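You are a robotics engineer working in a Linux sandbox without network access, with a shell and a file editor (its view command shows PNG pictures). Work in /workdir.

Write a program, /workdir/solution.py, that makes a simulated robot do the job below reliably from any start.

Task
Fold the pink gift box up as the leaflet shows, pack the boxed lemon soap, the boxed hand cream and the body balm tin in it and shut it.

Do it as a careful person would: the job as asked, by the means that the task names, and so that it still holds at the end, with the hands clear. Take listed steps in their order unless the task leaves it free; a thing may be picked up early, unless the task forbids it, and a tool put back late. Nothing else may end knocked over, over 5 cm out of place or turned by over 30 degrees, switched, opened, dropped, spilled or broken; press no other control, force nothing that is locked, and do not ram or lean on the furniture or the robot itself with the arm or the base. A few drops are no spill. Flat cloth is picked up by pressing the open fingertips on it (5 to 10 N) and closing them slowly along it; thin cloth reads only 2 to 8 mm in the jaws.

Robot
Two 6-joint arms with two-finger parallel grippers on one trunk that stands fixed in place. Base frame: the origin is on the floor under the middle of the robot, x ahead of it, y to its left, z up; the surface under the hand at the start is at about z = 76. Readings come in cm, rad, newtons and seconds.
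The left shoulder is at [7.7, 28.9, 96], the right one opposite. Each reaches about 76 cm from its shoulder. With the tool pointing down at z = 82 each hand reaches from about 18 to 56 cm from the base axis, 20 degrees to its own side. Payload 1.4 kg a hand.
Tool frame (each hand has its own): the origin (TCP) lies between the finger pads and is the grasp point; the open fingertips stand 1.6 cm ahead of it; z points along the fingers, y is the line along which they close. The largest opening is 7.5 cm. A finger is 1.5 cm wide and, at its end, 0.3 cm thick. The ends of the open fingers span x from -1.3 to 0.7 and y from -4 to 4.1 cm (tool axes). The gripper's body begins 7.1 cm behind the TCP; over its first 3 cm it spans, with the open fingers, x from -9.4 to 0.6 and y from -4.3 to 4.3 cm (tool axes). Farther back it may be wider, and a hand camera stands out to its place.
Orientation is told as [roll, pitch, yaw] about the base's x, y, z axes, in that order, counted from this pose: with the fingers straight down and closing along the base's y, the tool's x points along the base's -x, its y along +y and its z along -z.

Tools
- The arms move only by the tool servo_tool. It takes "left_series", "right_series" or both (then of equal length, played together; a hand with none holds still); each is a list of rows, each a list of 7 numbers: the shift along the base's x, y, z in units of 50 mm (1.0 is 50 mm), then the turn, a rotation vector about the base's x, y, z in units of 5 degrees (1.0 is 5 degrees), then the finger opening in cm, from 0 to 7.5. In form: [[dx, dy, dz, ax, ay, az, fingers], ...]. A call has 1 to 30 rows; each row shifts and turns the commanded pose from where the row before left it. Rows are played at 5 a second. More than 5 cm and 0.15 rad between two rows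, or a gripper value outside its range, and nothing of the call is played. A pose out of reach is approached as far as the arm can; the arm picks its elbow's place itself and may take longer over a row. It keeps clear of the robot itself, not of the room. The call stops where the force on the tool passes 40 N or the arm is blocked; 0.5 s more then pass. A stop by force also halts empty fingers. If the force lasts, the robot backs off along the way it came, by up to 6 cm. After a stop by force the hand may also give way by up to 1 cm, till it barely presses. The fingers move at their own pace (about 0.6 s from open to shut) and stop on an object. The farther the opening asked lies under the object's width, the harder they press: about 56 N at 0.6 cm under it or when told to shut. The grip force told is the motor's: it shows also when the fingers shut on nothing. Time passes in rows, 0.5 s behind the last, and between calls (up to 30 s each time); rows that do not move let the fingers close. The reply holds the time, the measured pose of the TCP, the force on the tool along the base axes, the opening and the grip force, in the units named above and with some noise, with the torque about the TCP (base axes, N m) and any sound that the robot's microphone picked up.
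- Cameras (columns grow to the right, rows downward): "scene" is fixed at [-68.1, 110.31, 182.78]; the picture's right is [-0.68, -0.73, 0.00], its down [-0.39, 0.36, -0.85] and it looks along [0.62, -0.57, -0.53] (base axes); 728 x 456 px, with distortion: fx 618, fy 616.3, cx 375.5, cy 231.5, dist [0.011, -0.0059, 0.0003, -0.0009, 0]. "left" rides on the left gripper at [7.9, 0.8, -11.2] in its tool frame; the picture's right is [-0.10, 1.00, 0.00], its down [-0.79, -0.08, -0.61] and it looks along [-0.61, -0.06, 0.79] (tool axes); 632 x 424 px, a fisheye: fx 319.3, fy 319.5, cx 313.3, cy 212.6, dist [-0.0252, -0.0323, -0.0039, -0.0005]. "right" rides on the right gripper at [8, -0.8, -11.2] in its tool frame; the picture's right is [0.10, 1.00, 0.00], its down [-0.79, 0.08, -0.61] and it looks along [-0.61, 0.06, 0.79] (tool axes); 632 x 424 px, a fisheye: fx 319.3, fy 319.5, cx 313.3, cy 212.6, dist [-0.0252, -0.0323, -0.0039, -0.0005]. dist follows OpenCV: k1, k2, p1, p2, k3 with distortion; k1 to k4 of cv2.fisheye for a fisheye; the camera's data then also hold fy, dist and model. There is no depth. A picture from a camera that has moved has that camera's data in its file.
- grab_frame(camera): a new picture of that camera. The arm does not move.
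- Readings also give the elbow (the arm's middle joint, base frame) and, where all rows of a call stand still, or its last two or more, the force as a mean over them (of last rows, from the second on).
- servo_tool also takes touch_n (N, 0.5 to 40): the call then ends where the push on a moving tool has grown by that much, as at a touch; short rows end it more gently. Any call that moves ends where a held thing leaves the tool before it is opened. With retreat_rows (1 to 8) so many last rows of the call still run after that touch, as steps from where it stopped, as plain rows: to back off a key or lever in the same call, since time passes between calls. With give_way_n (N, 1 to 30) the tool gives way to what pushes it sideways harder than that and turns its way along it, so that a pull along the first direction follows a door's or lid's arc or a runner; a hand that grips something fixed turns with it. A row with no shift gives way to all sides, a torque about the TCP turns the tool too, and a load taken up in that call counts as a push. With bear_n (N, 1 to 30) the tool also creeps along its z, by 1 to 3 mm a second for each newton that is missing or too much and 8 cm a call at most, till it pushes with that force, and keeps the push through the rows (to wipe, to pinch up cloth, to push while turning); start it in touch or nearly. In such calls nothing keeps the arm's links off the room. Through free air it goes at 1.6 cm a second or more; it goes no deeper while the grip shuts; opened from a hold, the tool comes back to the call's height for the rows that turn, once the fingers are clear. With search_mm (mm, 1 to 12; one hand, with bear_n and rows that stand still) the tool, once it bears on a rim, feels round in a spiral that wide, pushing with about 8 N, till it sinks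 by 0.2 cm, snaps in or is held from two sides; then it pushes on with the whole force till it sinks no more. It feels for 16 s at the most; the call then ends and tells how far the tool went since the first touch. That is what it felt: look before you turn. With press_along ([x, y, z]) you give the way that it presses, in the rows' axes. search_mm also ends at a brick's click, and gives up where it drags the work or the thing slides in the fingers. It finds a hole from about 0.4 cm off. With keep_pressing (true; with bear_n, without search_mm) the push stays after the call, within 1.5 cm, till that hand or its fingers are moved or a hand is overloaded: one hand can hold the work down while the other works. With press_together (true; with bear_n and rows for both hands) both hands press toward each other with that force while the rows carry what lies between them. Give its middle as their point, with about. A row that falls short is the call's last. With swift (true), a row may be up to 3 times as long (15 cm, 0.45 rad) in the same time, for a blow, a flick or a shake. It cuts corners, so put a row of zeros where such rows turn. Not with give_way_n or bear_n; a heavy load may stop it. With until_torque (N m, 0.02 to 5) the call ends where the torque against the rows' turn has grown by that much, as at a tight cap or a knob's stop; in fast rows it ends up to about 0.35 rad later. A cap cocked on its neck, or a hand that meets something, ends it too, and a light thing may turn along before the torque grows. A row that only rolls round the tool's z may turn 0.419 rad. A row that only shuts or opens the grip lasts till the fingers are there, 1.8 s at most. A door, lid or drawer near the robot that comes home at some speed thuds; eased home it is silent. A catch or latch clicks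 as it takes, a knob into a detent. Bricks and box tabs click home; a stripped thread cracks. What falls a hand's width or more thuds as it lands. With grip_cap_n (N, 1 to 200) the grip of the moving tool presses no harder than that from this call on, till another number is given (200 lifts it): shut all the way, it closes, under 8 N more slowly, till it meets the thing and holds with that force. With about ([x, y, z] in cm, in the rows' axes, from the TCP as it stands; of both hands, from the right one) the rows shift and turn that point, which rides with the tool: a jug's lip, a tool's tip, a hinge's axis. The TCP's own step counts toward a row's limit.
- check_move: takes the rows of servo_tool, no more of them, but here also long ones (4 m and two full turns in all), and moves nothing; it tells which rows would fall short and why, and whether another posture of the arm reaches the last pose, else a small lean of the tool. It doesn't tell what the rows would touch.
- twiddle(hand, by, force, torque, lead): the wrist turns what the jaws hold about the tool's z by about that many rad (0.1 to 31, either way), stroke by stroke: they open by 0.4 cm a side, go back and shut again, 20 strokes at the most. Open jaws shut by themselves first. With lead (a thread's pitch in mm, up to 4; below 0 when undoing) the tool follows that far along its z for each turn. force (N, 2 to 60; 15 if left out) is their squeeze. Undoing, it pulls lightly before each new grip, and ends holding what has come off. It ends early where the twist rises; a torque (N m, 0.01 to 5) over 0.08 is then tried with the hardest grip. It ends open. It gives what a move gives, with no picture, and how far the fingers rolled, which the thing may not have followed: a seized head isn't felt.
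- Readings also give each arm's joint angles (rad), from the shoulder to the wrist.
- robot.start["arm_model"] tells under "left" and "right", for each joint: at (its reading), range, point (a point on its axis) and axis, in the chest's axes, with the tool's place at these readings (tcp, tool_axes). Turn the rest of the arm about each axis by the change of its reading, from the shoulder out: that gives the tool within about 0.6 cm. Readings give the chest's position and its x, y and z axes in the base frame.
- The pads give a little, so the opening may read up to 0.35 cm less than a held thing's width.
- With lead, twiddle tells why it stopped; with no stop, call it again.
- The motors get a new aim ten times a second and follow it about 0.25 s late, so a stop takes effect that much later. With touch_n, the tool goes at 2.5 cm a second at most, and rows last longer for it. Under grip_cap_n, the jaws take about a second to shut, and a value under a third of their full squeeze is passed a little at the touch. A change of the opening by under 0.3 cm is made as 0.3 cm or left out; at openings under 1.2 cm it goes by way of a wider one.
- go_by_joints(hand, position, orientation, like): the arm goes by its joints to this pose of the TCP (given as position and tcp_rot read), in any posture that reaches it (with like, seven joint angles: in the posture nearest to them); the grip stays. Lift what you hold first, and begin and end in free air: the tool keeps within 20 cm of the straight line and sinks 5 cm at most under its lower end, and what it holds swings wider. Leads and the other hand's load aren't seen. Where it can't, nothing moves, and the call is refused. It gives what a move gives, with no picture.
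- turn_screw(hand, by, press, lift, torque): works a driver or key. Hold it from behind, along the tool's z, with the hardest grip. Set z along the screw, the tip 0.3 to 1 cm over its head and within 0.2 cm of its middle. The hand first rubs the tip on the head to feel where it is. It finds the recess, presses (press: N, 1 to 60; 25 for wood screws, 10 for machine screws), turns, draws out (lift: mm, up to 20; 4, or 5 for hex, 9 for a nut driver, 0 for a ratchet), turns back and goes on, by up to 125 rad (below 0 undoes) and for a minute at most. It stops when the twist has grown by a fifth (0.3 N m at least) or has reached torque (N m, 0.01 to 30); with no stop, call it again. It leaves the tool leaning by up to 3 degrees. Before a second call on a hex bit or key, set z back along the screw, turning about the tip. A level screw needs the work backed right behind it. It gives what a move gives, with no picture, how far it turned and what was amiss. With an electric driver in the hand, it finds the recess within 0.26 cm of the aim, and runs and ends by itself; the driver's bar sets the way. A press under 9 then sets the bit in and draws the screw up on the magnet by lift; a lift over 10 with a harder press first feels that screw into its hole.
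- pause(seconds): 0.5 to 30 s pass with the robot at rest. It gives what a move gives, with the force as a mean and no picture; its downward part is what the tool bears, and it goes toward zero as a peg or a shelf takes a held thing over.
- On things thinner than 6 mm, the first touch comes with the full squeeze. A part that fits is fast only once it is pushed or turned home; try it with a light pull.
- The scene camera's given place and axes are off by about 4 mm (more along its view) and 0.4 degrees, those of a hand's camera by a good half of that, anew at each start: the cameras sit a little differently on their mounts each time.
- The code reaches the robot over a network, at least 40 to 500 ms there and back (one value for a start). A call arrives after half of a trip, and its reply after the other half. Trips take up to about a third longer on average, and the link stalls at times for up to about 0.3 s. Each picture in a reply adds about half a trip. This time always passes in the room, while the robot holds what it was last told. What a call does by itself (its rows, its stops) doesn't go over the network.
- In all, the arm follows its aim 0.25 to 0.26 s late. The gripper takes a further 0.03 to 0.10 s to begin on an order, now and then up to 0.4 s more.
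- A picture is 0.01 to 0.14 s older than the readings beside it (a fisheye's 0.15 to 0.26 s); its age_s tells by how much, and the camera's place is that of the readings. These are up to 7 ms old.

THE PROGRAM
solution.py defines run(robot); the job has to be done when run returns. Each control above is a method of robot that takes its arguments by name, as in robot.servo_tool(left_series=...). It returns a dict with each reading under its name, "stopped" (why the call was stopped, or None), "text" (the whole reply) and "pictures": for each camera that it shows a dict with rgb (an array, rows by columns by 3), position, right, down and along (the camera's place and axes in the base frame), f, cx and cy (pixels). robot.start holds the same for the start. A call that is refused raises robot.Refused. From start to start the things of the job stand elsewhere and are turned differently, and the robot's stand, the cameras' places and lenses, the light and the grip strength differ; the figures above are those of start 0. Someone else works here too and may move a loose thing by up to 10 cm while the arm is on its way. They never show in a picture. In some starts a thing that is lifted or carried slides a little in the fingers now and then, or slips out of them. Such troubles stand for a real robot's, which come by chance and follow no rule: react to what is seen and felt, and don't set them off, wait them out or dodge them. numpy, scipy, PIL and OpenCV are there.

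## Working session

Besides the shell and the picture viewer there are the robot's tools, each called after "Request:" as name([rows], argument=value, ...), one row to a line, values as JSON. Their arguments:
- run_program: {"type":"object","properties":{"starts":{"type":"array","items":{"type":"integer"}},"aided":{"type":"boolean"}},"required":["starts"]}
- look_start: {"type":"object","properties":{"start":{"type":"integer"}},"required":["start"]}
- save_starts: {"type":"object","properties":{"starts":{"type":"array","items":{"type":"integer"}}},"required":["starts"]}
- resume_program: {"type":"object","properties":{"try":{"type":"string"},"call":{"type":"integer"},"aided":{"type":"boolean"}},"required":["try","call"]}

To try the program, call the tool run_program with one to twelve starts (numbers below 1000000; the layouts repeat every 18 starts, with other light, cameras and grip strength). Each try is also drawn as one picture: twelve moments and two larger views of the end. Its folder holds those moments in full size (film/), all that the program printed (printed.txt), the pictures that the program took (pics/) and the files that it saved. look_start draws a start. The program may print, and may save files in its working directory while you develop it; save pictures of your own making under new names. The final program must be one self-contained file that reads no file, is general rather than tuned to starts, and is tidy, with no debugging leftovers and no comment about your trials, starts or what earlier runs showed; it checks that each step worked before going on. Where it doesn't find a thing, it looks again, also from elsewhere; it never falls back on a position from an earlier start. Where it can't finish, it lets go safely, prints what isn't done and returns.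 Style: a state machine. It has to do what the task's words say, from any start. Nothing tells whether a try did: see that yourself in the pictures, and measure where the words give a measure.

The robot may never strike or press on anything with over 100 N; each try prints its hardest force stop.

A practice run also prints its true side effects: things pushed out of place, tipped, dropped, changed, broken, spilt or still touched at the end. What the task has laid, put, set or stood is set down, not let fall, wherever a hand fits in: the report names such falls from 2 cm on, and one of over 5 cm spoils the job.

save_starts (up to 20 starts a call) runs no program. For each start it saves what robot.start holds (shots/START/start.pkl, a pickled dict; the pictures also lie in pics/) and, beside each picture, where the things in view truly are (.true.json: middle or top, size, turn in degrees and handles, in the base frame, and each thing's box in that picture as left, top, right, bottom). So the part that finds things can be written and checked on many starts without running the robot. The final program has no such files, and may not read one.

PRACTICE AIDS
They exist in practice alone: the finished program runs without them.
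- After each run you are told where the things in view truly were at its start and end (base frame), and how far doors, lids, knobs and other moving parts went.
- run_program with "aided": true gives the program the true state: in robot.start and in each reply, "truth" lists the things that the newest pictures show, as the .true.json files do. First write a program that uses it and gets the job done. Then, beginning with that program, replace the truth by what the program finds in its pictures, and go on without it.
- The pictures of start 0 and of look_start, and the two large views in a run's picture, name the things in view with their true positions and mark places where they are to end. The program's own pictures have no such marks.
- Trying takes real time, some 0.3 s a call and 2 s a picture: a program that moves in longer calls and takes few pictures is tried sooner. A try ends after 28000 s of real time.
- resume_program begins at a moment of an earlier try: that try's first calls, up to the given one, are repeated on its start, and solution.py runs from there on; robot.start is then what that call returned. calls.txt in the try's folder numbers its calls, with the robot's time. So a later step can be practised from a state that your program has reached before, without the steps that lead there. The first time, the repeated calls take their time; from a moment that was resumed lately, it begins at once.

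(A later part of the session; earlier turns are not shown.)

```bash
cd /workdir; cat src/d_robot.py
```

```text
# ---------------------------------------------------------------- the robot

OPEN, SHUT, FULL_GRIP = 7.5, 0., 200.
PLATE_RIM = grid([PLATE[1, 0]], range(-42, 43), np.linspace(*PLATE[:, 2], 5))
TRUNK = np.array([(x, y, z, .8) for x, z in ((16.4, 80), (16.4, 82.5), (16.4, 85), (13, 85), (9, 85))
                  for y in range(-42, 43, 2)] + [(-4.5, 0, z, 3) for z in range(86, 140, 3)])
JOINT_TRAVEL = vec(35, 35, 30, 22, 20, 8)
NO_GIVE, MOST_GIVE = np.zeros(6), rad([5, 7, 6, 13, 13, 13])
PARKING = (((24, 21, 96), 0, 0, 0), ((32, 38, 97), 0, 0, 0), ((36, 46, 97), -40, 20, -10), ((22, 30, 99), 0, 0, 0))
OVERVIEWS = ((0, 2, 17, 0, 0), (0, 6, 14, -70, -15), (-6, 10, 22, 0, 0))


class Goal(NamedTuple):
    """A pose of the hand in the box's axes, the load that it is to exert there, and its opening."""
    at: np.ndarray
    R: np.ndarray
    force: np.ndarray = ZERO
    torque: np.ndarray = ZERO
    opening: float = None


class Arm:
    """One arm. Its joints are soft: the order leads the joints by the give that makes a force."""

    def __init__(self, bot, name):
        self.bot, self.name = bot, name
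        start = bot.robot.start
        self.take(start)
        self.order, self.give, self.anchor = self.joints, NO_GIVE, self.joints
        self.opening, self.cap, self.least_margin = OPEN, FULL_GRIP, 0.
        self.hold, self.grasp, self.load = None, None, np.zeros((0, 3))
        (tip, R, *_), (position, axes) = forward(name, self.joints), camera_pose(start['pictures'][name])
        self.seat = R.T @ (position - tip), R.T @ axes

    def take(self, reply):
        R = Rotation.from_euler('xyz', reply[self.name + '_tcp_rot']).as_matrix() @ DOWN
        self.joints = inverse(self.name, reply[self.name + '_position'] + R @ TIP, R)[0]
        self.width, self.force = reply[self.name + '_grip_width'], np.array(reply[self.name + '_contact_force'])

    @property
    def errors(self):
        return self.bot.belief.state[PART[self.name]]

    def frame(self, links):
        return forward(self.name, links, self.errors[SHIFT])

    def reach(self, tip, R):
        return inverse(self.name, tip - self.errors[SHIFT], R)

    def balls(self):
        return arm_balls(self.frame(self.links()), self.opening)

    def error(self, q, give, errors=None):
        """How far the links stand from the motors' readings."""
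        e = self.errors if errors is None else errors
        return e[OFFSET] + e[PLAY] + e[FLEX] * (gravity_torque(self.name, q) - STIFFNESS * give)

    def links(self):
        return self.joints + self.error(self.joints, self.order - self.joints)

    def aimed_links(self):
        return self.order - self.give + self.error(self.order - self.give, self.give)

    def order_for(self, links, give):
        order = links - self.error(links - self.error(links, give), give) + give
        return np.clip(order, LIMITS[:, 0] + .02, LIMITS[:, 1] - .02)

    def order_toward(self, tip, R, give, opening, before):
        """The order for a pose, or for the nearest one that the arm reaches and that keeps it off its own plate."""
        for _ in range(3):
            links, margin = self.reach(tip, R)
            if margin < .03:
                links, misfit = nearest(self.name, tip - self.errors[SHIFT], R, before)
                if misfit > 2.5:
                    raise Setback(f'a place is out of the {self.name} arm\'s reach')
            order = self.order_for(links, give)
            lacking = self.bot.caution - .2 - self.plate_gap(order, opening)
            if lacking <= 0:
                break
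            tip = tip + (lacking + .1) * U
        return order

    def pose(self, pad=ZERO):
        """Where a spot of the hand is, and the hand's axes, in the box's axes."""
        box, (tip, R, *_) = self.bot.box, self.frame(self.links())
        return box.local(tip + R @ pad), box.axes.T @ R

    def where(self, pad=ZERO):
        return self.pose(pad)[0]

    def solve(self, at, R, pad=ZERO, box=None):
        """Link angles and their margin for a pose in the box's axes."""
        box = box or self.bot.box
        return self.reach(box.world(at - R @ pad), box.axes @ R)

    def way(self, goals, pad=ZERO, speed=1.5, spin=.1, give=None, opening=None):
        """Rows of (order, give, opening) that take a spot of the hand straight from goal to goal."""
        box, rows, order = self.bot.box, [], self.order
        tip, R, *_ = self.frame(self.aimed_links())
        at, R, held = box.local(tip + R @ pad), box.axes.T @ R, self.give
        opening = self.opening if opening is None else opening
        for goal in goals:
            _, _, places, axes = self.frame(self.solve(goal.at, goal.R, pad, box)[0])
            load = np.cross(axes, box.world(goal.at) - places) / 100 @ box.axes @ goal.force + axes @ box.axes @ goal.torque
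            wanted = load / STIFFNESS if give is None else give
            swing, wide = rotvec(goal.R @ R.T), opening if goal.opening is None else goal.opening
            count = int(max(norm(goal.at - at) / speed, norm(swing) / spin + norm(wanted - held) / .04)) + 1
            for t in np.arange(1, count + 1) / count:
                axes, part, gape = turn(t * swing) @ R, held + t * (wanted - held), opening + t * (wide - opening)
                order = self.order_toward(box.world(at + t * (goal.at - at) - axes @ pad), box.axes @ axes, part, gape, order)
                rows.append((order, part, gape))
            at, R, held, opening = goal.at, goal.R, wanted, wide
        return rows

    def move(self, *goals, cap=None, **manner):
        self.bot.play({self: self.way(goals, **manner)}, **self.limit(cap))

    def present_give(self):
        give = self.order - self.joints
        return give / max(1, np.abs(give / MOST_GIVE).max())

    def follow(self, *goals, pad=ZERO, speed=.7, tolerance=.2, repeats=3):
        """Go from goal to goal, each time making up for what the hand fell short by."""
        for i, goal in enumerate(goals + goals[-1:] * repeats):
            if i >= len(goals) and norm(self.where(pad) - goal.at) < tolerance:
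                break
            self.move(goal, pad=pad, speed=speed, give=self.present_give())

    def limit(self, cap):
        """Options that cap the fingers' force; a cap stays until it is changed."""
        options, self.cap = {} if cap in (None, self.cap) else {'grip_cap_n': cap}, cap or self.cap
        return options

    def grip(self, opening, cap=FULL_GRIP, rows=4):
        self.bot.play({self: [(self.order, self.give, opening)] * rows}, **self.limit(cap))

    def holds_card(self):
        return .1 < self.width < .6

    def carries(self):
        """Whether the fingers are meant to be shut hard on something."""
        return len(self.load) > 0 or self.opening == SHUT and self.cap == FULL_GRIP

    def rise(self, height, opening=None):
        (at, R), self.hold = self.pose(), None
        if at[2] < height:
            self.move(Goal(vec(*at[:2], height), R, opening=opening), speed=2.5)

    def fade(self, q):
        self.bot.belief.fade(self.name, min(.97, np.exp(-norm(q - self.anchor) / 1.2)))
        self.anchor = q

    def gap(self, q, opening, things):
        """The least gap between the arm and these balls."""
        (tip, R, P, _), middles, radii = self.frame(q), things[:, :3], things[:, 3]
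        near = norm(middles - tip, axis=1) < 32
        close = (middles[near] - tip) @ R
        return min((hand_distance(close, opening) - radii[near]).min(initial=9),
                   (cdist(self.load, close) - radii[near]).min(initial=9),
                   (segment_distance(middles, P[2], P[3]) - radii).min() - 3.5,
                   (segment_distance(middles, P[3], P[4]) - radii).min() - 4)

    def plate_gap(self, order, opening):
        """The gap that the robot reckons between its own plate and the hand, which it takes to be where it is ordered."""
        tip, R, *_ = forward(self.name, order)
        return hand_distance((PLATE_RIM[norm(PLATE_RIM - tip, axis=1) < 22] - tip) @ R, opening).min(initial=9)

    def room(self, q, opening, things):
        """The least gap between the arm and these balls, the table and its own shoulder."""
        tip, R, P, _ = self.frame(q)
        corners = hand_corners(opening) @ R.T + tip
        return min(self.gap(q, opening, things), corners[:, 2].min() - TABLE,
                   segment_distance(corners, P[0] - 12 * UP, P[1]).min() - 6,
                   segment_distance(corners, P[1], P[2]).min() - 4)

    def route(self, start, end, opening, floor):
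        """Postures from start to end between which the arm keeps clear of everything."""
        things, chance = self.bot.obstacles(self), np.random.default_rng(0)
        ends = [(q, self.room(q, opening, things)) for q in (start, end)]

        def free(a, b):
            for q in chance.permutation(np.linspace(a, b, int(np.abs(b - a) @ JOINT_TRAVEL / 2) + 2)):
                needed = min(2, *(gap - .3 + .1 * np.abs(q - at) @ JOINT_TRAVEL for at, gap in ends))
                if self.room(q, opening, things) < needed or self.frame(q)[0][2] < TABLE + floor:
                    return False
            return True

        for attempt in range(2000):
            count = 0 if attempt == 0 else 1 + attempt % 2 * (attempt > 60)
            detour = [np.clip(start + t * (end - start) + chance.normal(0, min(.1 + attempt * .003, .6), 6),
                              LIMITS[:, 0] + .15, LIMITS[:, 1] - .15) for t in np.sort(chance.random(count))]
            postures = [start, *detour, end]
            if all(free(a, b) for a, b in zip(postures, postures[1:])):
                return postures
        raise Setback(f'the {self.name} arm finds no free way')

    def fly_to(self, links, opening=None, floor=0.):
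        """Go through free air to a posture, with the fingertips at least so far above the table."""
        opening, self.hold = self.opening if opening is None else opening, None
        self.fade(links)
        postures = self.route(self.aimed_links(), links, max(opening, self.width), floor)
        rows = []
        for a, b in zip(postures, postures[1:]):
            count = int(max(np.abs(b - a) @ JOINT_TRAVEL / 4, np.abs(b - a).max() / .14)) + 1
            rows += [(self.order_for(q, NO_GIVE), NO_GIVE, opening) for q in np.linspace(a, b, count + 1)[1:]]
        self.bot.play({self: rows})

    def fly(self, at, R, pad=ZERO, opening=None, floor=0.):
        opening, box = self.opening if opening is None else opening, self.bot.box
        order = self.order_toward(box.world(at - R @ pad), box.axes @ R, NO_GIVE, opening, self.solve(at, R, pad)[0])
        self.fly_to(order + self.error(order, NO_GIVE), opening, floor)

    def park(self):
        """Go out of the way of the box and of the other arm."""
        s, things = SIDE[self.name], self.bot.obstacles(self)
        places = [self.reach(vec(x, s * y, z), hand(s * yaw, lean_u, s * lean_v))[0]
                  for (x, y, z), yaw, lean_u, lean_v in PARKING[self.name == RIGHT:]]
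        best = max(places, key=lambda q: min(self.room(q, OPEN, things), 3.5))
        if np.abs(best - self.links()).max() > .15:
            self.rise(9.5 if self.hold else 2)
            self.fly_to(best)

    def glance(self, *guesses):
        return self.bot.look(self.bot.view(self.name), *guesses)

    def flies_to_look(self, tip, R, opening):
        """Fly to a pose in the base frame if there is room for that, and tell whether there was."""
        links, margin = self.reach(vec(*tip), R)
        if margin < .08 or self.room(links, opening, self.bot.obstacles(self)) < 1.5:
            return False
        self.fly_to(links, opening)
        return True

    def overview(self, u, v, z, yaw, lean):
        s = SIDE[self.name]
        x, y, z = self.bot.box.world(vec(u, s * v, z))
        return (np.clip(x, 27, 42), y, z), hand(s * yaw, 0, s * lean)

    def inspect(self, name, *guesses, from_here=True):
        """Measure the angle of a panel that has just been worked on, if need be from other places."""
        bot, free = self.bot, self.bot.other(self) if self.hold else self
        if from_here and bot.look(bot.view(self.name), *guesses, about=name).shows(name):
            return
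        for pose in OVERVIEWS:
            if free.flies_to_look(*free.overview(*pose), SHUT) and bot.look(bot.view(free.name), *guesses, about=name).shows(name):
                return
        bot.doubted = name
        raise Setback(f'the {name} is not seen')

    def hover(self, at, R, pad=ZERO, opening=None):
        """Fly to where a piece of work begins, and make sure that the box is still in its place."""
        self.fly(at, R, pad, opening)
        before, fit = self.bot.box.place, self.glance()
        if fit and (norm(self.bot.box.place - before) > 2.5 or fit.expected[0] > 50 and fit.share < .35):
            raise Setback('the box is not where it was')

    def camera_at(self, q, give, errors):
        tip, R, *_ = forward(self.name, q + self.error(q, give, errors), errors[SHIFT])
        return tip + R @ (self.seat[0] + errors[SEAT][:3]), R @ turn(errors[SEAT][3:]) @ self.seat[1]


class Bot:
    """Both arms, the cameras and what is believed about the box and the things around it."""

    def __init__(self, robot):
        self.robot, self.belief, self.heard = robot, Belief(), ''
        self.left, self.right = self.arms = Arm(self, LEFT), Arm(self, RIGHT)
        self.gains = {camera: white_balance(picture) for camera, picture in robot.start['pictures'].items()}
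        self.things, self.caution, self.doubted = {}, .4, None

    @property
    def box(self):
        return self.belief.box

    def arm(self, name):
        return self.left if name == LEFT else self.right

    def other(self, arm):
        return self.arm(OTHER[arm.name])

    def fixtures(self):
        return np.vstack([TRUNK, *self.things.values()])

    def obstacles(self, arm):
        card = self.box.surface(rims=True)
        return np.vstack([balls(card[card[:, 2] > TABLE + .6], .15), self.fixtures(), self.other(arm).balls()])

    def play(self, ways, **options):
        """Play each arm's rows, those of two arms stretched to the same length."""
        length, rows = max(map(len, ways.values())), {arm: [(arm.order, arm.give, arm.opening)] for arm in ways}
        for i in range(1, length + 1):
            targets = {arm: way[-(-i * len(way) // length) - 1] for arm, way in ways.items()}
            steps = [tool_step(arm.name, rows[arm][-1][0], target[0]) for arm, target in targets.items()]
            count = int(max(max(norm(shift) / 4.5, norm(swing) / .135) for shift, swing in steps)) + 1
            for arm, (order, give, opening) in targets.items():
                rows[arm] += [(q, give, opening) for q in np.linspace(rows[arm][-1][0], order, count + 1)[1:]]
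        for i in range(0, max(map(len, rows.values())) - 1, 30):
            series = {arm.name + '_series': servo_rows(arm.name, own[i:i + 31]) for arm, own in rows.items()}
            reply = self.robot.servo_tool(**series, **options)
            loss = re.search(r'row (\d+) \((\w+) hand\): the held thing left', reply['stopped'] or '')
            done = i + (int(loss[1]) if loss else 30)
            for arm, own in rows.items():
                arm.order, arm.give, arm.opening = own[:done + 1][-1]
            if loss and not self.arm(loss[2]).carries():
                rest = {arm: rows.get(arm, [])[done:] or [(arm.order, arm.give, arm.opening)] for arm in self.arms}
                self.take(reply)
                return self.play(rest)
            if self.take(reply):
                raise Setback(reply['stopped'] or 'an arm fell short of its place')

    def take(self, reply):
        """Take in a reply, and tell whether the robot has dropped an arm's order."""
        for arm in self.arms:
            arm.take(reply)
        self.heard += ' '.join(line for line in reply['text'].splitlines() if line.startswith('heard'))
        self.caution += .4 * ("would meet the robot's body" in reply['text'] and self.caution < 1.5)
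        short = [arm for arm in self.arms if reply['stopped'] or f'{arm.name} hand out of reach' in reply['text']]
        for arm in short:
            arm.order, arm.give = arm.joints, NO_GIVE
        return bool(short)

    def wait(self, seconds):
        self.take(self.robot.pause(seconds=seconds))

    def view(self, camera, picture=None):
        picture = picture or self.robot.grab_frame(camera=camera)['pictures'][camera]
        hiding = np.vstack([arm.balls() for arm in self.arms if arm.name != camera])
        if camera == SCENE:
            return View(camera, picture, self.gains[camera], hiding)
        arm, (position, axes) = self.arm(camera), camera_pose(picture)
        R = axes @ arm.seat[1].T
        q = inverse(camera, position - R @ arm.seat[0], R)[0]
        arm.fade(q)
        view = View(camera, picture, self.gains[camera], hiding, functools.partial(arm.camera_at, q, arm.order - q))
        view.place(self.belief.state)
        view.blank_out(*arm.frame(q + arm.error(q, arm.order - q))[:2], arm.width)
        return view

    def look(self, view, *guesses, about=None):
        """Update the belief from a view, trying it also with each guess at crease angles; about one panel, only if that shows."""
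        priors = [copy.deepcopy(self.belief) for _ in range(1 + len(guesses))]
        for prior, guess in zip(priors[1:], guesses):
            for name, angle in guess.items():
                prior.expect(name, angle, 8)
        fit = max((Fit(view, prior) for prior in priors), key=lambda f: f.score)
        if fit.share < .75:
            view.place(self.belief.state)
            pose = self.seek([view], self.belief.state[POSE], (12, 12, rad(24)))
            for prior in priors:
                prior.reset(POSE, pose, (2, 2, .1))
            moved = max((Fit(view, prior) for prior in priors), key=lambda f: f.score)
            fit = moved if moved.score > fit.score + 25 else fit
        if fit.shows(about) if about else fit.sound:
            self.belief = fit.belief
        view.place(self.belief.state)
        return fit

    def can(self, routine, pose, slack):
        """Whether the arms would have room for a routine with the box at some pose."""
        try:
            routine(Rehearsal(self, pose, slack))
        except Setback:
            return False
        return True

    def seek(self, views, around, spans):
        points = self.box.local(self.box.surface())
        return search(views, points, np.ones(len(points)), around, spans)[0]


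class StandIn(Arm):
    """An arm in a rehearsal: it goes straight from goal to goal."""

    def __init__(self, bot, arm):
        self.__dict__.update(arm.__dict__, bot=bot, least_margin=.06 + .06 * bot.slack, hold=None)

    def way(self, goals, pad=ZERO, opening=None, **_):
        return super().way(goals, pad, speed=99, spin=9, opening=opening)

    def order_toward(self, tip, R, give, opening, before):
        links, margin = self.reach(tip, R)
        if margin < self.least_margin:
            raise Setback(f'a place is out of the {self.name} arm\'s reach')
        return self.order_for(links, give)

    def follow(self, *goals, pad=ZERO, **_):
        self.move(*goals, pad=pad)

    def fly_to(self, links, opening=None, floor=0.):
        self.bot.play({self: [(self.order_for(links, NO_GIVE), NO_GIVE, self.opening if opening is None else opening)]})

    def rise(self, height, opening=None):
        self.hold = None

    def glance(self, *guesses):
        return None

    def inspect(self, name, *guesses, **_):
        pass

    def park(self):
        self.hold = None


class Rehearsal(Bot):
    """Goes through moves in thought, with the box at some pose, and raises Setback where room is short."""

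    def __init__(self, bot, pose, slack):
        self.belief, self.slack, self.heard = copy.deepcopy(bot.belief), slack, ''
        self.belief.state[POSE] = pose
        self.left, self.right = self.arms = [StandIn(self, arm) for arm in bot.arms]
        self.things, self.fixed, self.caution = bot.things, bot.fixtures(), bot.caution

    def play(self, ways, **options):
        for arm, way in ways.items():
            for arm.order, arm.give, arm.opening in way:
                arm.joints, arm.width = arm.order - arm.give, max(arm.opening, .2)
                other = self.other(arm)
                if (joint_margin(arm.order) < arm.least_margin - .035
                        or arm.plate_gap(arm.order, arm.opening) < self.slack + self.caution
                        or arm.gap(arm.links(), arm.opening, self.fixed) < self.slack
                        or other.hold and arm.gap(arm.links(), arm.opening, other.balls()) < self.slack + 1):
                    raise Setback(f'the {arm.name} arm has no room')

    def wait(self, seconds):
        pass


def tool_step(h, a, b):
    """The shift of the tool centre point and the turn of the hand between two postures."""
    (tip_a, R_a, *_), (tip_b, R_b, *_) = forward(h, a), forward(h, b)
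    return tip_b - tip_a - (R_b - R_a) @ TIP, rotvec(R_b @ R_a.T)


def servo_rows(h, rows):
    """What servo_tool takes to lead a hand on from the first of these rows of (order, give, opening)."""
    steps = [(*tool_step(h, a[0], b[0]), b[2]) for a, b in zip(rows, rows[1:])]
    return [np.r_[shift / 5, deg(swing) / 5, opening].tolist() for shift, swing, opening in steps]
```

```bash
cd /workdir; cat /tmp/x.py; cat dev/mockall.sh; cat dev/shim.py; cat dev/verb.py; cat dev/e39.py; cat dev/show.sh; cat dev/off.py; cat dev/why.py
```

```text
_pl = Bot.play; GAP = {}
def play(self, ways, **o):
    _pl(self, ways, **o)
    for arm in ways:
        if self.other(arm).hold:
            import inspect as I
            n = [f.function for f in I.stack() if f.function in OPS][:1]
            GAP[n and n[0] or '-'] = min(GAP.get(n and n[0] or '-', 9), round(arm.gap(arm.links(), arm.opening, self.other(arm).balls()), 1))
OPS = 'loosen_near_side lift_side crease_side turn_ear loosen_front prefold_front roll_front click_front raise_lid fold_wing fold_flap shut_lid'.split()
Bot.play = play
def main(job):
    job.run(); print({k: float(v) for k, v in GAP.items()})
#!/bin/bash
cd /workdir/dev; echo ${@:-$(seq 0 17)} | tr ' ' '\n' | xargs -P 2 -n 1 python3 mock2.py


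# ================================================================ DEV SHIM
import pickle, base64, sys, time
np.set_printoptions(precision=2, suppress=True, linewidth=200)
NM = lambda n: {'lid flap': 'flap'}.get(n, n).replace('right', 'near').replace('left', 'far').replace('lid wing', 'wing')
AB = lambda n: ''.join({'near': 'N', 'far': 'F'}.get(w, w[0]) for w in n.split())
class Tap:
    def __init__(s, r, n=0, T=None):
        s._r = r; s.n = n; s.start = r.start; s.T = T or {}; s.Refused = r.Refused; s.log = []; s.t = 0; s.note(r.start); s.fresh = set()
    def note(s, r):
        s.t = r.get('time', s.t); s.fresh = set()
        for t in r.get('truth') or []:
            k = NM(t['name'][14:]) if t['name'].startswith('pink') else t['name']; s.T[k] = t; s.fresh.add(k)
        f = [norm(r.get(h + '_contact_force', [0])) for h in HANDS]
        if max(f) > 32: print('  FORCE', s.n, np.round(f))
        for l in r.get('text', '').split('\n'):
            if any(k in l for k in ('heard', 'out of reach', 'leant', 'stopped in', 'left the', 'slip')) and s.n: print('  TEXT', s.n, l[:150])
    def __getattr__(s, k):
        def call(**kw):
            s.n += 1; r = getattr(s._r, k)(**kw)
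            if k != 'check_move': s.note(r)
            return r
        return call
def true_pose(tap):
    t = tap.T.get('')
    if t is None: return None
    p = np.r_[t['centre'][:2], wrap(rad(t['yaw'] - 180))]
    p[:2] -= (rz(p[2]) @ tilted(t['tilt'], ZERO))[:2]
    return p
def angles(tap):
    return ' '.join(f"{AB(n)}{tap.T[n]['now']:.0f}" + '?' * (n not in tap.fresh) for n in BLANK.names[1:] if n in tap.T and abs(tap.T[n]['now']) >= 1)
def errors(bot):
    tap = bot.robot; p = true_pose(tap)
    if p is None: return str((bot.belief.state[:3] * [1, 1, 57.3]).round(1)) + ' ' + ' '.join(f'{AB(n)}{bot.box[n]:.0f}' for n in BLANK.names[1:] if abs(bot.box[n]) > 2)
    return 'e' + str(((bot.belief.state[:3] - p) * [1, 1, 57.3]).round(1)) + '?' * ('' not in tap.fresh) + ' ' + ' '.join(f"{AB(n)}{bot.box[n]:.0f}/{tap.T[n]['now']:.0f}" for n in BLANK.names[1:] if n in tap.fresh and abs(bot.box[n] - tap.T[n]['now']) > 3)
def tell(arm, tag, pad=ZERO):
    bot = arm.bot; at, R = arm.pose(pad); p = true_pose(bot.robot)
    print(' ', tag, arm.name[0], at.round(1), 'F', (bot.box.axes.T @ arm.force).round().astype(int), 'g%.1f' % arm.width, angles(bot.robot), '' if p is None else (p * [1, 1, 57.3]).round(1))
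def plain(o):
    if isinstance(o, Belief): return ('B', o.__dict__)
    return o
class Pick(pickle.Pickler):
    def persistent_id(s, o): return ('S', o.name) if isinstance(o, State) else ('G', GOODS.index(o)) if isinstance(o, Good) else ('P', tuple(o)) if isinstance(o, Goal) else None
class Unpick(pickle.Unpickler):
    def persistent_load(s, p): return State[p[1]] if p[0] == 'S' else Goal(*p[1]) if p[0] == 'P' else GOODS[p[1]]
import io
def dumps(o): b = io.BytesIO(); Pick(b).dump(o); return b.getvalue()
def loads(b): return Unpick(io.BytesIO(b)).load()
def dump(job):
    bot = job.bot; skip = ('robot', 'bot', 'belief', 'left', 'right', 'arms', 'states')
    f = lambda o: {k: v for k, v in o.__dict__.items() if k not in skip}
    return dumps(dict(job=f(job), bot=f(bot), belief=f(bot.belief), arms=[f(a) for a in bot.arms], n=bot.robot.n, T=bot.robot.T, t=bot.robot.t))
def undump(data, robot):
    d = loads(data); job = Job.__new__(Job); bot = job.bot = Bot.__new__(Bot); bot.belief = Belief()
    bot.left, bot.right = bot.arms = Arm.__new__(Arm), Arm.__new__(Arm); bot.robot = robot and Tap(robot, d['n'], d['T'])
    for o, v in zip((job, bot, bot.belief, *bot.arms), (d['job'], d['bot'], d['belief'], *d['arms'])): o.__dict__.update(v)
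    for a in bot.arms: a.bot = bot
    job.__dict__.setdefault('moves', 0); [a.__dict__.setdefault('grasp', TRAY_GRASP) for a in bot.arms]
    return job
JOB = [None]
def mark(name):
    tap = JOB[0].bot.robot; open(f'm{tap.n}.pkl', 'wb').write(dump(JOB[0])); p = true_pose(tap)
    print(f'## {name} @{tap.n} t{tap.t:.0f}', angles(tap), '' if p is None else (p * [1, 1, 57.3]).round(1))
_look, _view = Bot.look, Bot.view
def view(self, camera, picture=None):
    v = _view(self, camera, picture); v.call = 0 if picture else self.robot.n; return v
def look(self, view, *guesses, **kw):
    before = dump(JOB[0]); fit = _look(self, view, *guesses, **kw)
    self.robot.log.append(dict(call=view.call, camera=view.camera, state=before, guesses=guesses, fresh=self.robot.fresh, pic={k: v for k, v in view.picture.items() if k != 'rgb'}))
    print(f'  look@{view.call} {view.camera[0]} {fit.found[0]:.0f}/{fit.expected[0]:.0f} s{fit.surprise:.0f}' + ' BAD' * (not fit.sound), errors(self)); return fit
Bot.look, Bot.view = look, view
_shows = Fit.shows
def shows(self, name):
    i = BLANK.names.index(name); T = JOB[0].bot.robot.T; r = _shows(self, name)
    print(f"  ? {AB(name)} {self.found[i]:.0f}/{self.expected[i]:.0f} sd{self.belief.spread(name):.1f} {self.belief.box[name]:.0f}/{T[name]['now'] if name in T else np.nan:.0f}" + ' UNSEEN' * (not r)); return r
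Fit.shows = shows
BLOB = None
MOCK = False
STOP = None
class Halt(BaseException): pass
def traced(f):
    @functools.wraps(f)
    def g(first, *a, **k):
        bot = getattr(first, 'bot', first)
        if isinstance(bot, Rehearsal): return f(first, *a, **k)
        print(f'> {f.__name__}', *[x.name if hasattr(x, 'name') else np.round(x * [1, 1, 57.3] if f.__name__ in ('carry_box', 'hold_tray') else x, 1) if isinstance(x, np.ndarray) else x for x in a if not isinstance(x, Grasp)], f'@{bot.robot.n} t{bot.robot.t:.0f}')
        r = f(first, *a, **k); p = true_pose(bot.robot); print('  =', angles(bot.robot), '' if p is None else (p * [1, 1, 57.3]).round(1)); return r
    return g
for _n in 'drag_blank carry_box loosen_far_side loosen_near_side lift_side crease_side turn_ear loosen_front prefold_front roll_front click_front level_wall_top hold_tray raise_lid fold_wing fold_flap shut_lid pack_good draw_nearer'.split():
    if _n in globals(): globals()[_n] = traced(globals()[_n])
def staged(name):
    f = getattr(Job, name)
    def g(self):
        if self.state.name == STOP: mark(STOP); raise Halt
        if getattr(self, 'marked', None) != self.state: self.marked = self.state; mark(self.state.name)
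        else: open(f'm{self.bot.robot.n}.pkl', 'wb').write(dump(self))
        return f(self)
    setattr(Job, name, g)
for _n in 'survey raise_sides turn_ears fold_front raise_back turn_wings turn_flap pack shut recover'.split(): staged(_n)
_note = Job.note_good
def note_good(self, good, pose):
    t = [v for k, v in self.bot.robot.T.items() if good.name in k]
    print('  good', good.name, None if pose is None else (pose * [1, 1, 1, 57.3]).round(1), *([t[0]['centre'], t[0]['yaw'], t[0]['tilt']] if t else [])); return _note(self, good, pose)
Job.note_good = note_good
_leaf = find_leaflet
def find_leaflet(views):
    r = _leaf(views); print('  leaflet', None if r is None else (r[-11, :2].round(1), r[0, :2].round(1))); return r
def run(robot):
    if BLOB:
        key = lambda d: abs(loads(d).get('t', 0) - robot.start.get('time', 0))
        job = undump(min(map(base64.b64decode, BLOB), key=key), robot)
    else: job = Job(Tap(robot))
    JOB[0] = job; t0 = time.time(); so = sys.stdout
    if not MOCK: sys.stdout = open('log.txt', 'w', buffering=1)
    try: (globals().get('main') or Job.run)(job)
    except Halt: pass
    except Exception:
        if MOCK: raise
        import traceback; traceback.print_exc(file=sys.stdout); print(traceback.format_exc()[-300:], file=so)
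    finally:
        pickle.dump(job.bot.robot.log, open('looks.pkl', 'wb')); open('end.pkl', 'wb').write(dump(job)); print('END', job.state.name, 'calls', job.bot.robot.n, 'sim %.0f real %.0f' % (job.bot.robot.t, time.time() - t0), angles(job.bot.robot)); sys.stdout = so
_play = Bot.play
def play(self, ways, **o):
    try: _play(self, ways, **o)
    finally:
        for arm in ways:
            at, R = arm.pose(); p = true_pose(self.robot); T = self.robot.T
            tip = forward(arm.name, arm.order + arm.error(arm.joints, NO_GIVE), arm.errors[SHIFT])[0]
            print(f'  {self.robot.n}', arm.name[0], at.round(1), 'lead', (self.box.local(tip) - at).round(1), 'z', R[:2, 2].round(2), 'F', (self.box.axes.T @ arm.force).round().astype(int), 'g%.1f' % arm.width,
                  ' '.join(f"{AB(n)}{T[n]['now']:.0f}" + '?' * (n not in self.robot.fresh) for n in WATCH), (p * [1, 1, 57.3]).round(1))
Bot.play = play
def main(job):
    global WATCH
    bot = job.bot; s = job.state; n = bot.robot.n
    if s is State.SIDES:
        WATCH = ['near side', 'far side', 'back wall', 'near wing']; loosen_near_side(bot)
        Bot.play = _play; job.tries['loosening the', 'near side'] = 1
        while job.raise_sides() is s: pass
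    elif s is State.LID:
        WATCH = ['back wall', 'lid', 'flap']; shut_lid(bot)
    else:
        Bot.play = _play
        while (job.turn_ears if s is State.EARS else job.turn_wings)() is s: pass
#!/bin/bash
for n in "$@"; do for d in /workdir/runs/0$n* /workdir/runs/$n*; do [ -f $d/log.txt ] && { echo ${d##*/}; grep -v "look@" $d/log.txt | sed '/^Traceback/,/^[A-Za-z<]/{/^ /d}' | sed 's/ z \[[^]]*\]//; s/\[ */[/g; s/  */ /g' | awk 'p!=$0{print} {p=$0}' | cut -c1-${W:-125}; }; done; done
"""offline replay of logged looks"""
import glob,os,json
exec(''.join(open(f).read() for f in sorted(glob.glob('/workdir/src/*.py'))+['/workdir/dev/shim.py']))
Bot.look,Bot.view=_look,_view
Job.note_good=_note; find_leaflet=_leaf
def tile(ims,cols,path='/tmp/a.png',scale=1):
    ims=[cv2.resize(i,None,fx=scale,fy=scale,interpolation=cv2.INTER_AREA if scale<1 else cv2.INTER_CUBIC) for i in ims]
    h=max(i.shape[0] for i in ims); w=max(i.shape[1] for i in ims); rows=-(-len(ims)//cols); o=np.zeros((rows*h,cols*w,3),np.uint8)
    for k,i in enumerate(ims): o[k//cols*h:k//cols*h+i.shape[0],k%cols*w:k%cols*w+i.shape[1]]=i
    cv2.imwrite(path,o[...,::-1])
def folder(n,s=None): return sorted(glob.glob(f'/workdir/runs/{n:03d}_start{"*" if s is None else s}'))[0]
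def looks(n,s=None):
    d=folder(n,s); L=pickle.load(open(d+'/looks.pkl','rb')); files=sorted(glob.glob(d+'/pics/*.png'),key=lambda f:int(os.path.basename(f).split('_')[0])); J={}
    for f in files:
        j=json.load(open(f[:-4]+'.json')); J[f]=j
    for e in L:
        c=[f for f in files if f.endswith(e['camera']+'.png') and np.allclose(J[f]['position'],e['pic']['position'],atol=.011) and abs(J[f].get('age_s',0)-e['pic'].get('age_s',0))<1e-3]
        e['file']=c[0] if c else None
    return [e for e in L if e['file']]
def revive(e):
    job=undump(e['state'],None); pic=dict(e['pic'],rgb=cv2.imread(e['file'])[...,::-1].copy()); b=copy.deepcopy(job.bot.belief)
    v=job.bot.view(e['camera'],pic); job.bot.belief=b; v.place(b.state); e['T']=loads(e['state'])['T']; return job,v
def truth_box(T,default=None,fresh=None):
    st=np.zeros(BOX_SIZE) if default is None else default.state.copy()
    for n,t in T.items():
        if 'now' in t and n in BLANK.names: st[crease_index(n)]=rad(t['now'])
    st[:3]=*T['']['centre'][:2],wrap(rad(T['']['yaw']-180)); x0=st[:3].copy()
    P=[(BLANK.names.index(n or 'base'),t['centre']) for n,t in T.items() if n in ('','front wall','wall top','back wall','lid','near side','far side') and (fresh is None or n in fresh or n=='')]
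    def f(x):
        st[:3]=x; st[3]=rad(T['']['tilt']); R,t=Box(st).frames()
        return np.concatenate([(R[i]@np.r_[(lambda o:(o.min(0)+o.max(0))/2)(BLANK.panels[BLANK.names[i]][3]),0]+t[i]-c)[:2] for i,c in P]+[[(x[2]-x0[2])*3]])
    f(least_squares(f,x0).x); return Box(st)
def draw(v,belief,text=''):
    v.place(belief.state); im=v.picture['rgb'].copy(); im[v.clear==0]//=2; E=Edges(v,belief.box)
    if len(E.point):
        sh,f=find_edges(v,E.pixel,E.normal,np.full(len(E.point),3.),E.strip,E.lined)
        for p,f,g,l in zip(E.pixel,f,f&(abs(sh)<1.5),E.lined): cv2.circle(im,(int(p[0]*8),int(p[1]*8)),12,(0,255,255*int(l)) if g else (255,255,0) if f else (255,0,0),-1,cv2.LINE_AA,3)
    cv2.putText(im,text,(5,20),0,.6,(255,255,0),2); return im
"""why.py PKL routine-expr : map where a routine fails"""
exec(open('/workdir/dev/off.py').read())
import traceback,sys
def why(bot,routine,pose,slack=.4):
    try: routine(Rehearsal(bot,pose,slack))
    except Setback as e:
        tb=[t for t in traceback.extract_tb(e.__traceback__) if t.name not in ('g','why','<lambda>','<listcomp>','move','way','play','fly','hover','follow','fly_to','order_for')]
        return str(e).replace("a place is out of the ","").replace("the ","").replace(" arm","").replace(" has no","").replace(" is at end of a","")[:11]+':'+tb[-1].name[:6]+str(tb[-1].lineno)
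    return 'ok'
def load(p): return undump(open(p,'rb').read(),None)
```

```bash
cd /workdir; cat src/b_box.py; sed -n 1,200p src/a_geom.py
```

```text
# ---------------------------------------------------------------- the box

HALF_CARD = 0.135
SIDE_CREASE, WALL_CREASE, EAR_CREASE, WING_CREASE = 9.15, 8.68, 8.35, 8.7
SIDE_HEIGHT, WALL, WALL_TOP, INNER_WALL, LID = 5.14, 5.12, 0.7, 4.9, 16.27
FAR, NEAR, FRONT, BACK = 1, -1, 1, -1


def side_name(su):
    return ('far' if su == FAR else 'near') + ' side'


def ear_name(su, sv):
    return ('far' if su == FAR else 'near') + (' front' if sv == FRONT else ' back') + ' ear'


def wing_name(su):
    return ('far' if su == FAR else 'near') + ' wing'


def blank_panels():
    """name: (parent, a point of its crease, the way out from the crease, outline) on the flat blank."""
    def mirrored(*half):
        return np.array(half + tuple((-u, v) for u, v in half[::-1]))

    panels = {
        'base': (None, ZERO, V, mirrored((9.15, -8.68), (9.15, 8.68))),
        'front wall': ('base', 8.68 * V, V, mirrored((9.33, 8.68), (9.33, 13.78))),
        'wall top': ('front wall', 13.78 * V, V, mirrored((8.9, 13.78), (8.9, 14.48))),
        'inner wall': ('wall top', 14.48 * V, V, mirrored((8.9, 14.48), (8.63, 19.38))),
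        'back wall': ('base', -8.68 * V, -V, mirrored((9.17, -13.83), (9.17, -8.68))),
        'lid': ('back wall', -13.83 * V, -V, mirrored((8.7, -30.1), (8.7, -13.83))),
        'flap': ('lid', -30.1 * V, -V, mirrored((7.03, -34.3), (8.24, -30.1)))}
    side = np.array([(9.15, -8.35), (14.29, -8.35), (14.29, 8.35), (9.15, 8.35)])
    ear = np.array([(9.5, 8.35), (14.12, 8.35), (14.12, 12.2), (13.1, 14.28), (9.5, 14.28)])
    wing = np.array([(8.7, -14.5), (10.33, -15.15), (11.85, -16.87), (13, -19.2), (13, -27.78), (8.7, -29.43)])
    for su in (FAR, NEAR):
        panels[side_name(su)] = ('base', SIDE_CREASE * su * U, su * U, side * [su, 1])
        for sv in (FRONT, BACK):
            panels[ear_name(su, sv)] = (side_name(su), EAR_CREASE * sv * V, sv * V, ear * [su, sv])
        panels[wing_name(su)] = ('lid', WING_CREASE * su * U, su * U, wing * [su, 1])
    return panels


class Blank:
    """The die-cut card: its panels, and points sampled over their faces and along their rims."""

    def __init__(self):
        self.panels = blank_panels()
        self.names = list(self.panels)
        count = len(self.names)
        self.parent = [p and self.names.index(p) for p, *_ in self.panels.values()]
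        self.crease = np.array([p[1] for p in self.panels.values()])
        self.axis = np.cross([p[2] for p in self.panels.values()], UP)
        self.carried = np.eye(count)
        for i in range(1, count):
            self.carried[i] += self.carried[self.parent[i]]
        self.sides = np.zeros((count, 6, 3))
        rims = []
        for i, (*_, outline) in enumerate(self.panels.values()):
            for k, (a, b) in enumerate(zip(outline, np.roll(outline, -1, 0))):
                length, along = norm(b - a), unit(b - a)
                out = vec(along[1], -along[0])
                out *= np.sign(out @ (a - outline.mean(0)))
                self.sides[i, k] = *out, -out @ a
                rims += [(i, *(a + t * along), 0, *out, 0) for t in np.arange(.45, length - .3, .55)]
        rims = np.array(rims)
        rims = rims[(rims[:, 2] < 19) | (np.abs(np.abs(rims[:, 1]) - 5) > 2)]  # not at the two tabs
        self.rim_panel, self.rim, self.rim_out = rims[:, 0].astype(int), rims[:, 1:4], rims[:, 4:]
        self.rim_cut = ~self.covering(self.rim + .05 * self.rim_out).any(1)
        spots = grid(np.arange(-14, 14.1, 1.4), np.arange(-34, 19.5, 1.4), [0])
        inside, self.face_panel = np.nonzero(self.covering(spots))
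        self.face = spots[inside]

    def covering(self, points):
        """Which panels cover each point of the flat blank."""
        return (np.einsum('pkj,nj->npk', self.sides[..., :2], points[:, :2]) + self.sides[..., 2] <= 0).all(2)


BLANK = Blank()
BOX_SIZE = 3 + len(BLANK.names)
FRONT_EDGE = (WALL_CREASE + HALF_CARD) * V


def crease_index(name):
    return 3 + BLANK.names.index(name)


class Box:
    """The box for one state: x, y, its turn, the tilt of its base and the angle of each crease."""

    def __init__(self, state):
        self.state = state[:BOX_SIZE].copy()
        self.place, self.axes = np.r_[state[:2], TABLE], rz(state[2])

    def __getitem__(self, name):
        return deg(self.state[crease_index(name)])

    def moved(self, pose):
        return Box(np.r_[pose, self.state[3:]])

    def world(self, points):
        return self.place + np.asarray(points, float) @ self.axes.T

    def local(self, points):
        return (points - self.place) @ self.axes

    def frames(self):
        """Each panel's turn and shift from the flat blank to the robot's base frame."""
        R, t = [self.axes @ rx(-rad(self['base']))], [self.world(tilted(self['base'], HALF_CARD * UP))]
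        for i, angle in enumerate(self.state[4:], 1):
            fold, up = turn(angle * BLANK.axis[i]), BLANK.parent[i]
            R.append(R[up] @ fold)
            t.append(t[up] + R[up] @ (BLANK.crease[i] - fold @ BLANK.crease[i]))
        return np.array(R), np.array(t)

    def surface(self, rims=False):
        """Points on the card."""
        points, panel = BLANK.face, BLANK.face_panel
        if rims:
            points, panel = np.vstack([points, BLANK.rim[::2]]), np.r_[panel, BLANK.rim_panel[::2]]
        R, t = self.frames()
        return np.einsum('nij,nj->ni', R[panel], points) + t[panel]


def tilted(degrees, point):
    """A point of the box when that is tipped up about its lower front edge."""
    return FRONT_EDGE + rx(-rad(degrees)) @ (point - FRONT_EDGE)


def first_hits(frames, origin, points):
    """Where the ray from the origin through each point meets each panel (1 is at the point)."""
    R, t = frames
    start = np.einsum('pji,pj->pi', R, origin - t)
    ray = np.einsum('pji,nj->npi', R, points - origin)
    reach = -start[:, 2] / np.where(np.abs(ray[..., 2]) < 1e-9, 1e-9, ray[..., 2])
    spot = start[:, :2] + reach[..., None] * ray[..., :2]
    inside = (np.einsum('pkj,npj->npk', BLANK.sides[..., :2], spot) + BLANK.sides[..., 2] <= .02).all(2)
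    return np.where(inside & (reach > 0), reach, np.inf)


# ---------------------------------------------------------------- what is believed

# An arm's errors: each joint's offset, its flex under load and its play, the camera's seat, the arm's shift.
OFFSET, FLEX, PLAY, SEAT, SHIFT = slice(0, 6), slice(6, 12), slice(12, 18), slice(18, 24), slice(24, 27)
ARM_MEAN = np.r_[np.zeros(6), rad([0, .05, .06, .5, .5, .5]), np.zeros(15)]
ARM_SPREAD = np.r_[rad([.5, .5, .5, 2.5, 2.2, 2.7]), rad([.02, .04, .07, .3, .3, .2]), rad([.2, .12, .12, .2, .2, .2]),
                   .22, .2, .25, rad([.22, .22, .22]), .3, .3, .3]
PART = {LEFT: BOX_SIZE + np.arange(27), RIGHT: BOX_SIZE + 27 + np.arange(27)}
POSE = np.arange(3)


class Belief:
    """One Gaussian over the box's state and the errors of both arms."""

    def __init__(self):
        self.state = np.r_[np.zeros(BOX_SIZE), ARM_MEAN, ARM_MEAN]
        root = np.diag(np.r_[3, 3, .1, np.full(BOX_SIZE - 3, .002), ARM_SPREAD, ARM_SPREAD])
        for part in PART.values():  # the wrist's offsets turn the hand but hardly move its fingertips
            root[part[0]] += .38 * root[part[4]]
            root[part[SHIFT][0]] += 24 * root[part[3]]
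        self.cov = root @ root.T

    @property
    def box(self):
        return Box(self.state)

    def spread(self, name):
        return deg(np.sqrt(self.cov[crease_index(name), crease_index(name)]))

    def reset(self, index, value, spread):
        self.state[index] = value
        self.cov[index], self.cov[:, index] = 0, 0
        self.cov[index, index] = np.square(spread)

    def measure(self, index, value, cov):
        gain = self.cov[:, index] @ np.linalg.inv(self.cov[np.ix_(index, index)] + cov)
        self.state, self.cov = self.state + gain @ (value - self.state[index]), self.cov - gain @ self.cov[index]

    def expect(self, name, angle=None, spread=2.):
        """Say at what angle a crease should now stand, and how sure that is (degrees)."""
        self.reset(crease_index(name), rad(self.box[name] if angle is None else angle), rad(spread))

    def loosen(self, shift=.6, degrees=2., creases=1.):
        """The box has been handled and may have given way by so much."""
        bent = np.abs(self.state[3:BOX_SIZE]) > rad(2)
        index = np.arange(BOX_SIZE)
        self.cov[index, index] += np.r_[shift, shift, rad(degrees), rad(creases) * (bent + .1)] ** 2

    def fade(self, h, kept):
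        """An arm has moved, so less is known of its play."""
        index = PART[h][PLAY]
        self.state[index] *= kept
        self.cov[index] *= kept
        self.cov[:, index] *= kept
        self.cov[index, index] += (1 - kept ** 2) * ARM_SPREAD[PLAY] ** 2
"""Fold the pink gift box as its leaflet shows, pack the three toiletries and shut the lid.

Lengths are in cm. The box's own axes are u (away from the robot), v (to the box's front)
and z (up from the table). A hand's place is the point between its fingertips.
"""
import collections
import copy
import enum
import functools
import itertools
import re
from typing import NamedTuple

import cv2
import numpy as np
from scipy.ndimage import map_coordinates
from scipy.optimize import least_squares
from scipy.spatial.distance import cdist
from scipy.spatial.transform import Rotation

rad, deg, norm = np.radians, np.degrees, np.linalg.norm
U, V, UP = np.eye(3)
ZERO = np.zeros(3)
TABLE = 76.0
LEFT, RIGHT = HANDS = ('left', 'right')
SCENE = 'scene'
SIDE = {LEFT: 1., RIGHT: -1.}
OTHER = {LEFT: RIGHT, RIGHT: LEFT}


class Setback(Exception):
    """A step did not go as it should have."""


# ---------------------------------------------------------------- geometry

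def vec(*values):
    return np.array(values, float)


def unit(v):
    return v / (norm(v, axis=-1, keepdims=True) + 1e-12)


def turn(rotvec):
    return cv2.Rodrigues(np.asarray(rotvec, float))[0]


def rotvec(R):
    return Rotation.from_matrix(R).as_rotvec()


def rx(a):
    c, s = np.cos(a), np.sin(a)
    return np.array([[1, 0, 0], [0, c, -s], [0, s, c]])


def ry(a):
    c, s = np.cos(a), np.sin(a)
    return np.array([[c, 0, s], [0, 1, 0], [-s, 0, c]])


def rz(a):
    c, s = np.cos(a), np.sin(a)
    return np.array([[c, -s, 0], [s, c, 0], [0, 0, 1]])


def wrap(a):
    return (a + np.pi) % (2 * np.pi) - np.pi


def polar(first, second, degrees):
    """The direction that is turned from the first one toward the second."""
    return np.cos(rad(degrees)) * first + np.sin(rad(degrees)) * second


def balls(points, radius):
    return np.c_[points, np.full(len(points), radius)]


def grid(*axes):
    return np.array(list(itertools.product(*axes)), float)


def segment_distance(points, a, b):
    t = np.clip((points - a) @ (b - a) / ((b - a) @ (b - a)), 0, 1)
    return norm(points - a - t[:, None] * (b - a), axis=1)


# ---------------------------------------------------------------- the arms' build

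DOWN = np.diag([-1., 1, -1])
TIP = vec(0, 0, 1.66)
LIMITS = np.array([[-2.583, 3.019], [-1.536, 2.059], [0.035, 3.054],
                   [-1.536, 1.536], [0.035, 3.107], [-2.059, 2.059]])
STIFFNESS = vec(80, 80, 80, 10, 10, 10)
SHOULDER = {LEFT: vec(6, 30), RIGHT: vec(6, -30)}
UPPER_ARM, FOREARM, FOREARM_KINK = 26.4, np.hypot(24.5, 6), np.arctan2(6, 24.5)
PLATE = np.array([(-10, -42, 80), (16.4, 42, 85)])
LINK_WEIGHTS = vec(1.4, 1, .45, .4, .65) * 9.81


def hand(yaw=0, lean_u=0, lean_v=0):
    """Tool axes: fingers down, turned by yaw, then tipped toward +v and +u (degrees)."""
    return ry(-rad(lean_u)) @ rx(rad(lean_v)) @ rz(rad(yaw)) @ DOWN


def forward(h, q, shift=ZERO):
    """Fingertips, tool axes, and each joint's place and axis, for joint angles q."""
    s = SIDE[h]
    base, Ra = vec(*SHOULDER[h], 96) + shift, rz(-s * q[0])
    shoulder, Rb = base + 2 * Ra[:, 0], Ra @ ry(q[1])
    elbow, Rc = shoulder + UPPER_ARM * Rb[:, 2], Rb @ ry(q[2] - np.pi / 2)
    wrist, Rd = elbow + Rc @ vec(24.5, 0, 6), Rc @ ry(q[3] - np.pi / 2)
    palm, Re = wrist - 7.4 * Rd[:, 2], Rd @ rx(s * (q[4] - np.pi / 2))
    R = Re @ rz(s * q[5]) @ DOWN
    places = np.array([base, shoulder, elbow, wrist, palm, palm])
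    axes = np.array([-s * UP, Ra[:, 1], Ra[:, 1], Ra[:, 1], s * Rd[:, 0], s * Re[:, 2]])
    return palm + R @ (vec(4.4, 0, 16.63) + TIP), R, places, axes


def inverse(h, tip, R):
    """Joint angles for a pose, and the margin (rad) to the nearest limit; below 0 is out of reach."""
    s = SIDE[h]
    palm = tip - R @ (vec(4.4, 0, 16.63) + TIP) - vec(*SHOULDER[h], 96)
    azimuth = np.arctan2(palm[1], palm[0])
    z = rz(-azimuth) @ R[:, 2]
    sideways, pitch = np.arcsin(np.clip(z[1], -1, 1)), np.arctan2(-z[0], -z[2])
    out, up = np.hypot(palm[0], palm[1]) - 2 + 7.4 * np.sin(pitch), palm[2] + 7.4 * np.cos(pitch)
    span = np.hypot(out, up)
    bend = np.arccos(np.clip((span ** 2 - UPPER_ARM ** 2 - FOREARM ** 2) / (2 * UPPER_ARM * FOREARM), -1, 1))
    q1 = np.arctan2(out, up) - np.arctan2(FOREARM * np.sin(bend), UPPER_ARM + FOREARM * np.cos(bend))
    q2 = bend + FOREARM_KINK
    roll = (rz(azimuth) @ ry(pitch) @ rx(sideways)).T @ R @ DOWN
    q = vec(-s * azimuth, q1, q2, wrap(pitch + np.pi - q1 - q2), np.pi / 2 + s * sideways,
            s * np.arctan2(roll[1, 0], roll[0, 0]))
    return q, min(joint_margin(q), (UPPER_ARM + FOREARM - span) / 10, (norm(palm[:2]) - 8) / 15)


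def nearest(h, tip, R, start):
    """The joint angles that come nearest to a pose that is out of reach; its place counts more than its turn."""
    def misfit(q):
        at, axes, *_ = forward(h, q)
        return np.r_[at - tip, 4 * rotvec(axes @ R.T)]

    low, high = np.maximum(LIMITS[:, 0] + .04, [-9, -9, FOREARM_KINK + .1, -9, -9, -9]), LIMITS[:, 1] - .04
    fit = least_squares(misfit, np.clip(start, low, high), bounds=(low, high), max_nfev=15)
    return fit.x, norm(fit.fun)


def joint_margin(q):
    return min((q - LIMITS[:, 0]).min(), (LIMITS[:, 1] - q).min())


def gravity_torque(h, q):
    _, R, P, axes = forward(h, q)
    middles = np.vstack([(P[1:4] + P[2:5]) / 2, P[4] + 3 * R[:, 2], P[4] + 8 * R[:, 2] + R[:, 0]])
    torque = np.zeros(6)
    for i in range(1, 6):
        lever = LINK_WEIGHTS[i - 1:] @ (middles[i - 1:] - P[i]) / 100
        torque[i] = lever[0] * axes[i, 1] - lever[1] * axes[i, 0]
    return torque


def hand_distance(points, opening):
    """Signed distance of points (tool axes, from the fingertips) to the fingers, body and camera."""
    def solid(*faces):
        faces = np.array(faces)
        return norm(np.maximum(faces, 0), axis=0) + np.minimum(faces.max(0), 0)

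    top = np.maximum
    x, wide, back = points[..., 0], np.abs(points[..., 1]), -points[..., 2]
    y = wide - opening / 2
    return np.min([
        solid(top(-back, back - 3), top(x - .67 - .06 * back, (-.54 - .73 * back - x) / 1.24),
              top(-y, y - .27 - .13 * back)),
        solid(top(3 - back, back - 8), top(x - 1, top((2.37 - 1.7 * back - x) / 1.97, -9.2 - x)),
              top(-y, top((y + .6 - .42 * back) / 1.08, y - 2.3))),
        solid(top(7.6 - back, back - 10.8), top(x - .7, -9.4 - x), wide - 4.4),
        solid(top(10 - back, back - 22), np.hypot(x + 4.4, wide) - 3.3),
        solid(top(11.3 - back, back - 17), top(x - 10.8, -x), wide - 2.6)], axis=0)


def hand_corners(opening):
    """Corners of the hand's outline, in tool axes from the fingertips."""
    rings = ((0, (-.54, .67), opening / 2 + .27), (3, (-2.8, .9), opening / 2 + .66),
             (7, (-9.3, 1), opening / 2 + 2.3), (10.8, (-9.4, .7), 4.4),
             (11.3, (6, 10.8), 2.6), (17, (-7.7, 3, 10.8), 2.6))
    return np.array([(x, s * y, -back) for back, xs, y in rings for x in xs for s in (-1, 1)])


def arm_balls(frame, opening):
    """Balls (x, y, z, radius) that roughly cover an arm and its hand."""
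    tip, R, P, _ = frame
    links = [balls(np.linspace(a, b, 8), 4.) for a, b in zip(P[1:4], P[2:5])]
    fingers = [(x, s * (opening / 2 + y), z, r) for s in (-1, 1)
               for x, y, z, r in ((0, 0, -.7, 1), (-.8, 0, -2.7, 1.9), (-1.3, .3, -5, 2.6), (-4.5, .3, -6, 2.6))]
    parts = np.array(fingers + [(x, y, -9, 3.3) for x in (-1.8, -6.8) for y in (-2.2, 2.2)]
                     + [(-4.4, 0, -14, 4), (3, 0, -15, 2), (8.5, 0, -13.5, 3)])
    return np.vstack(links + [np.c_[parts[:, :3] @ R.T + tip, parts[:, 3]]])
```

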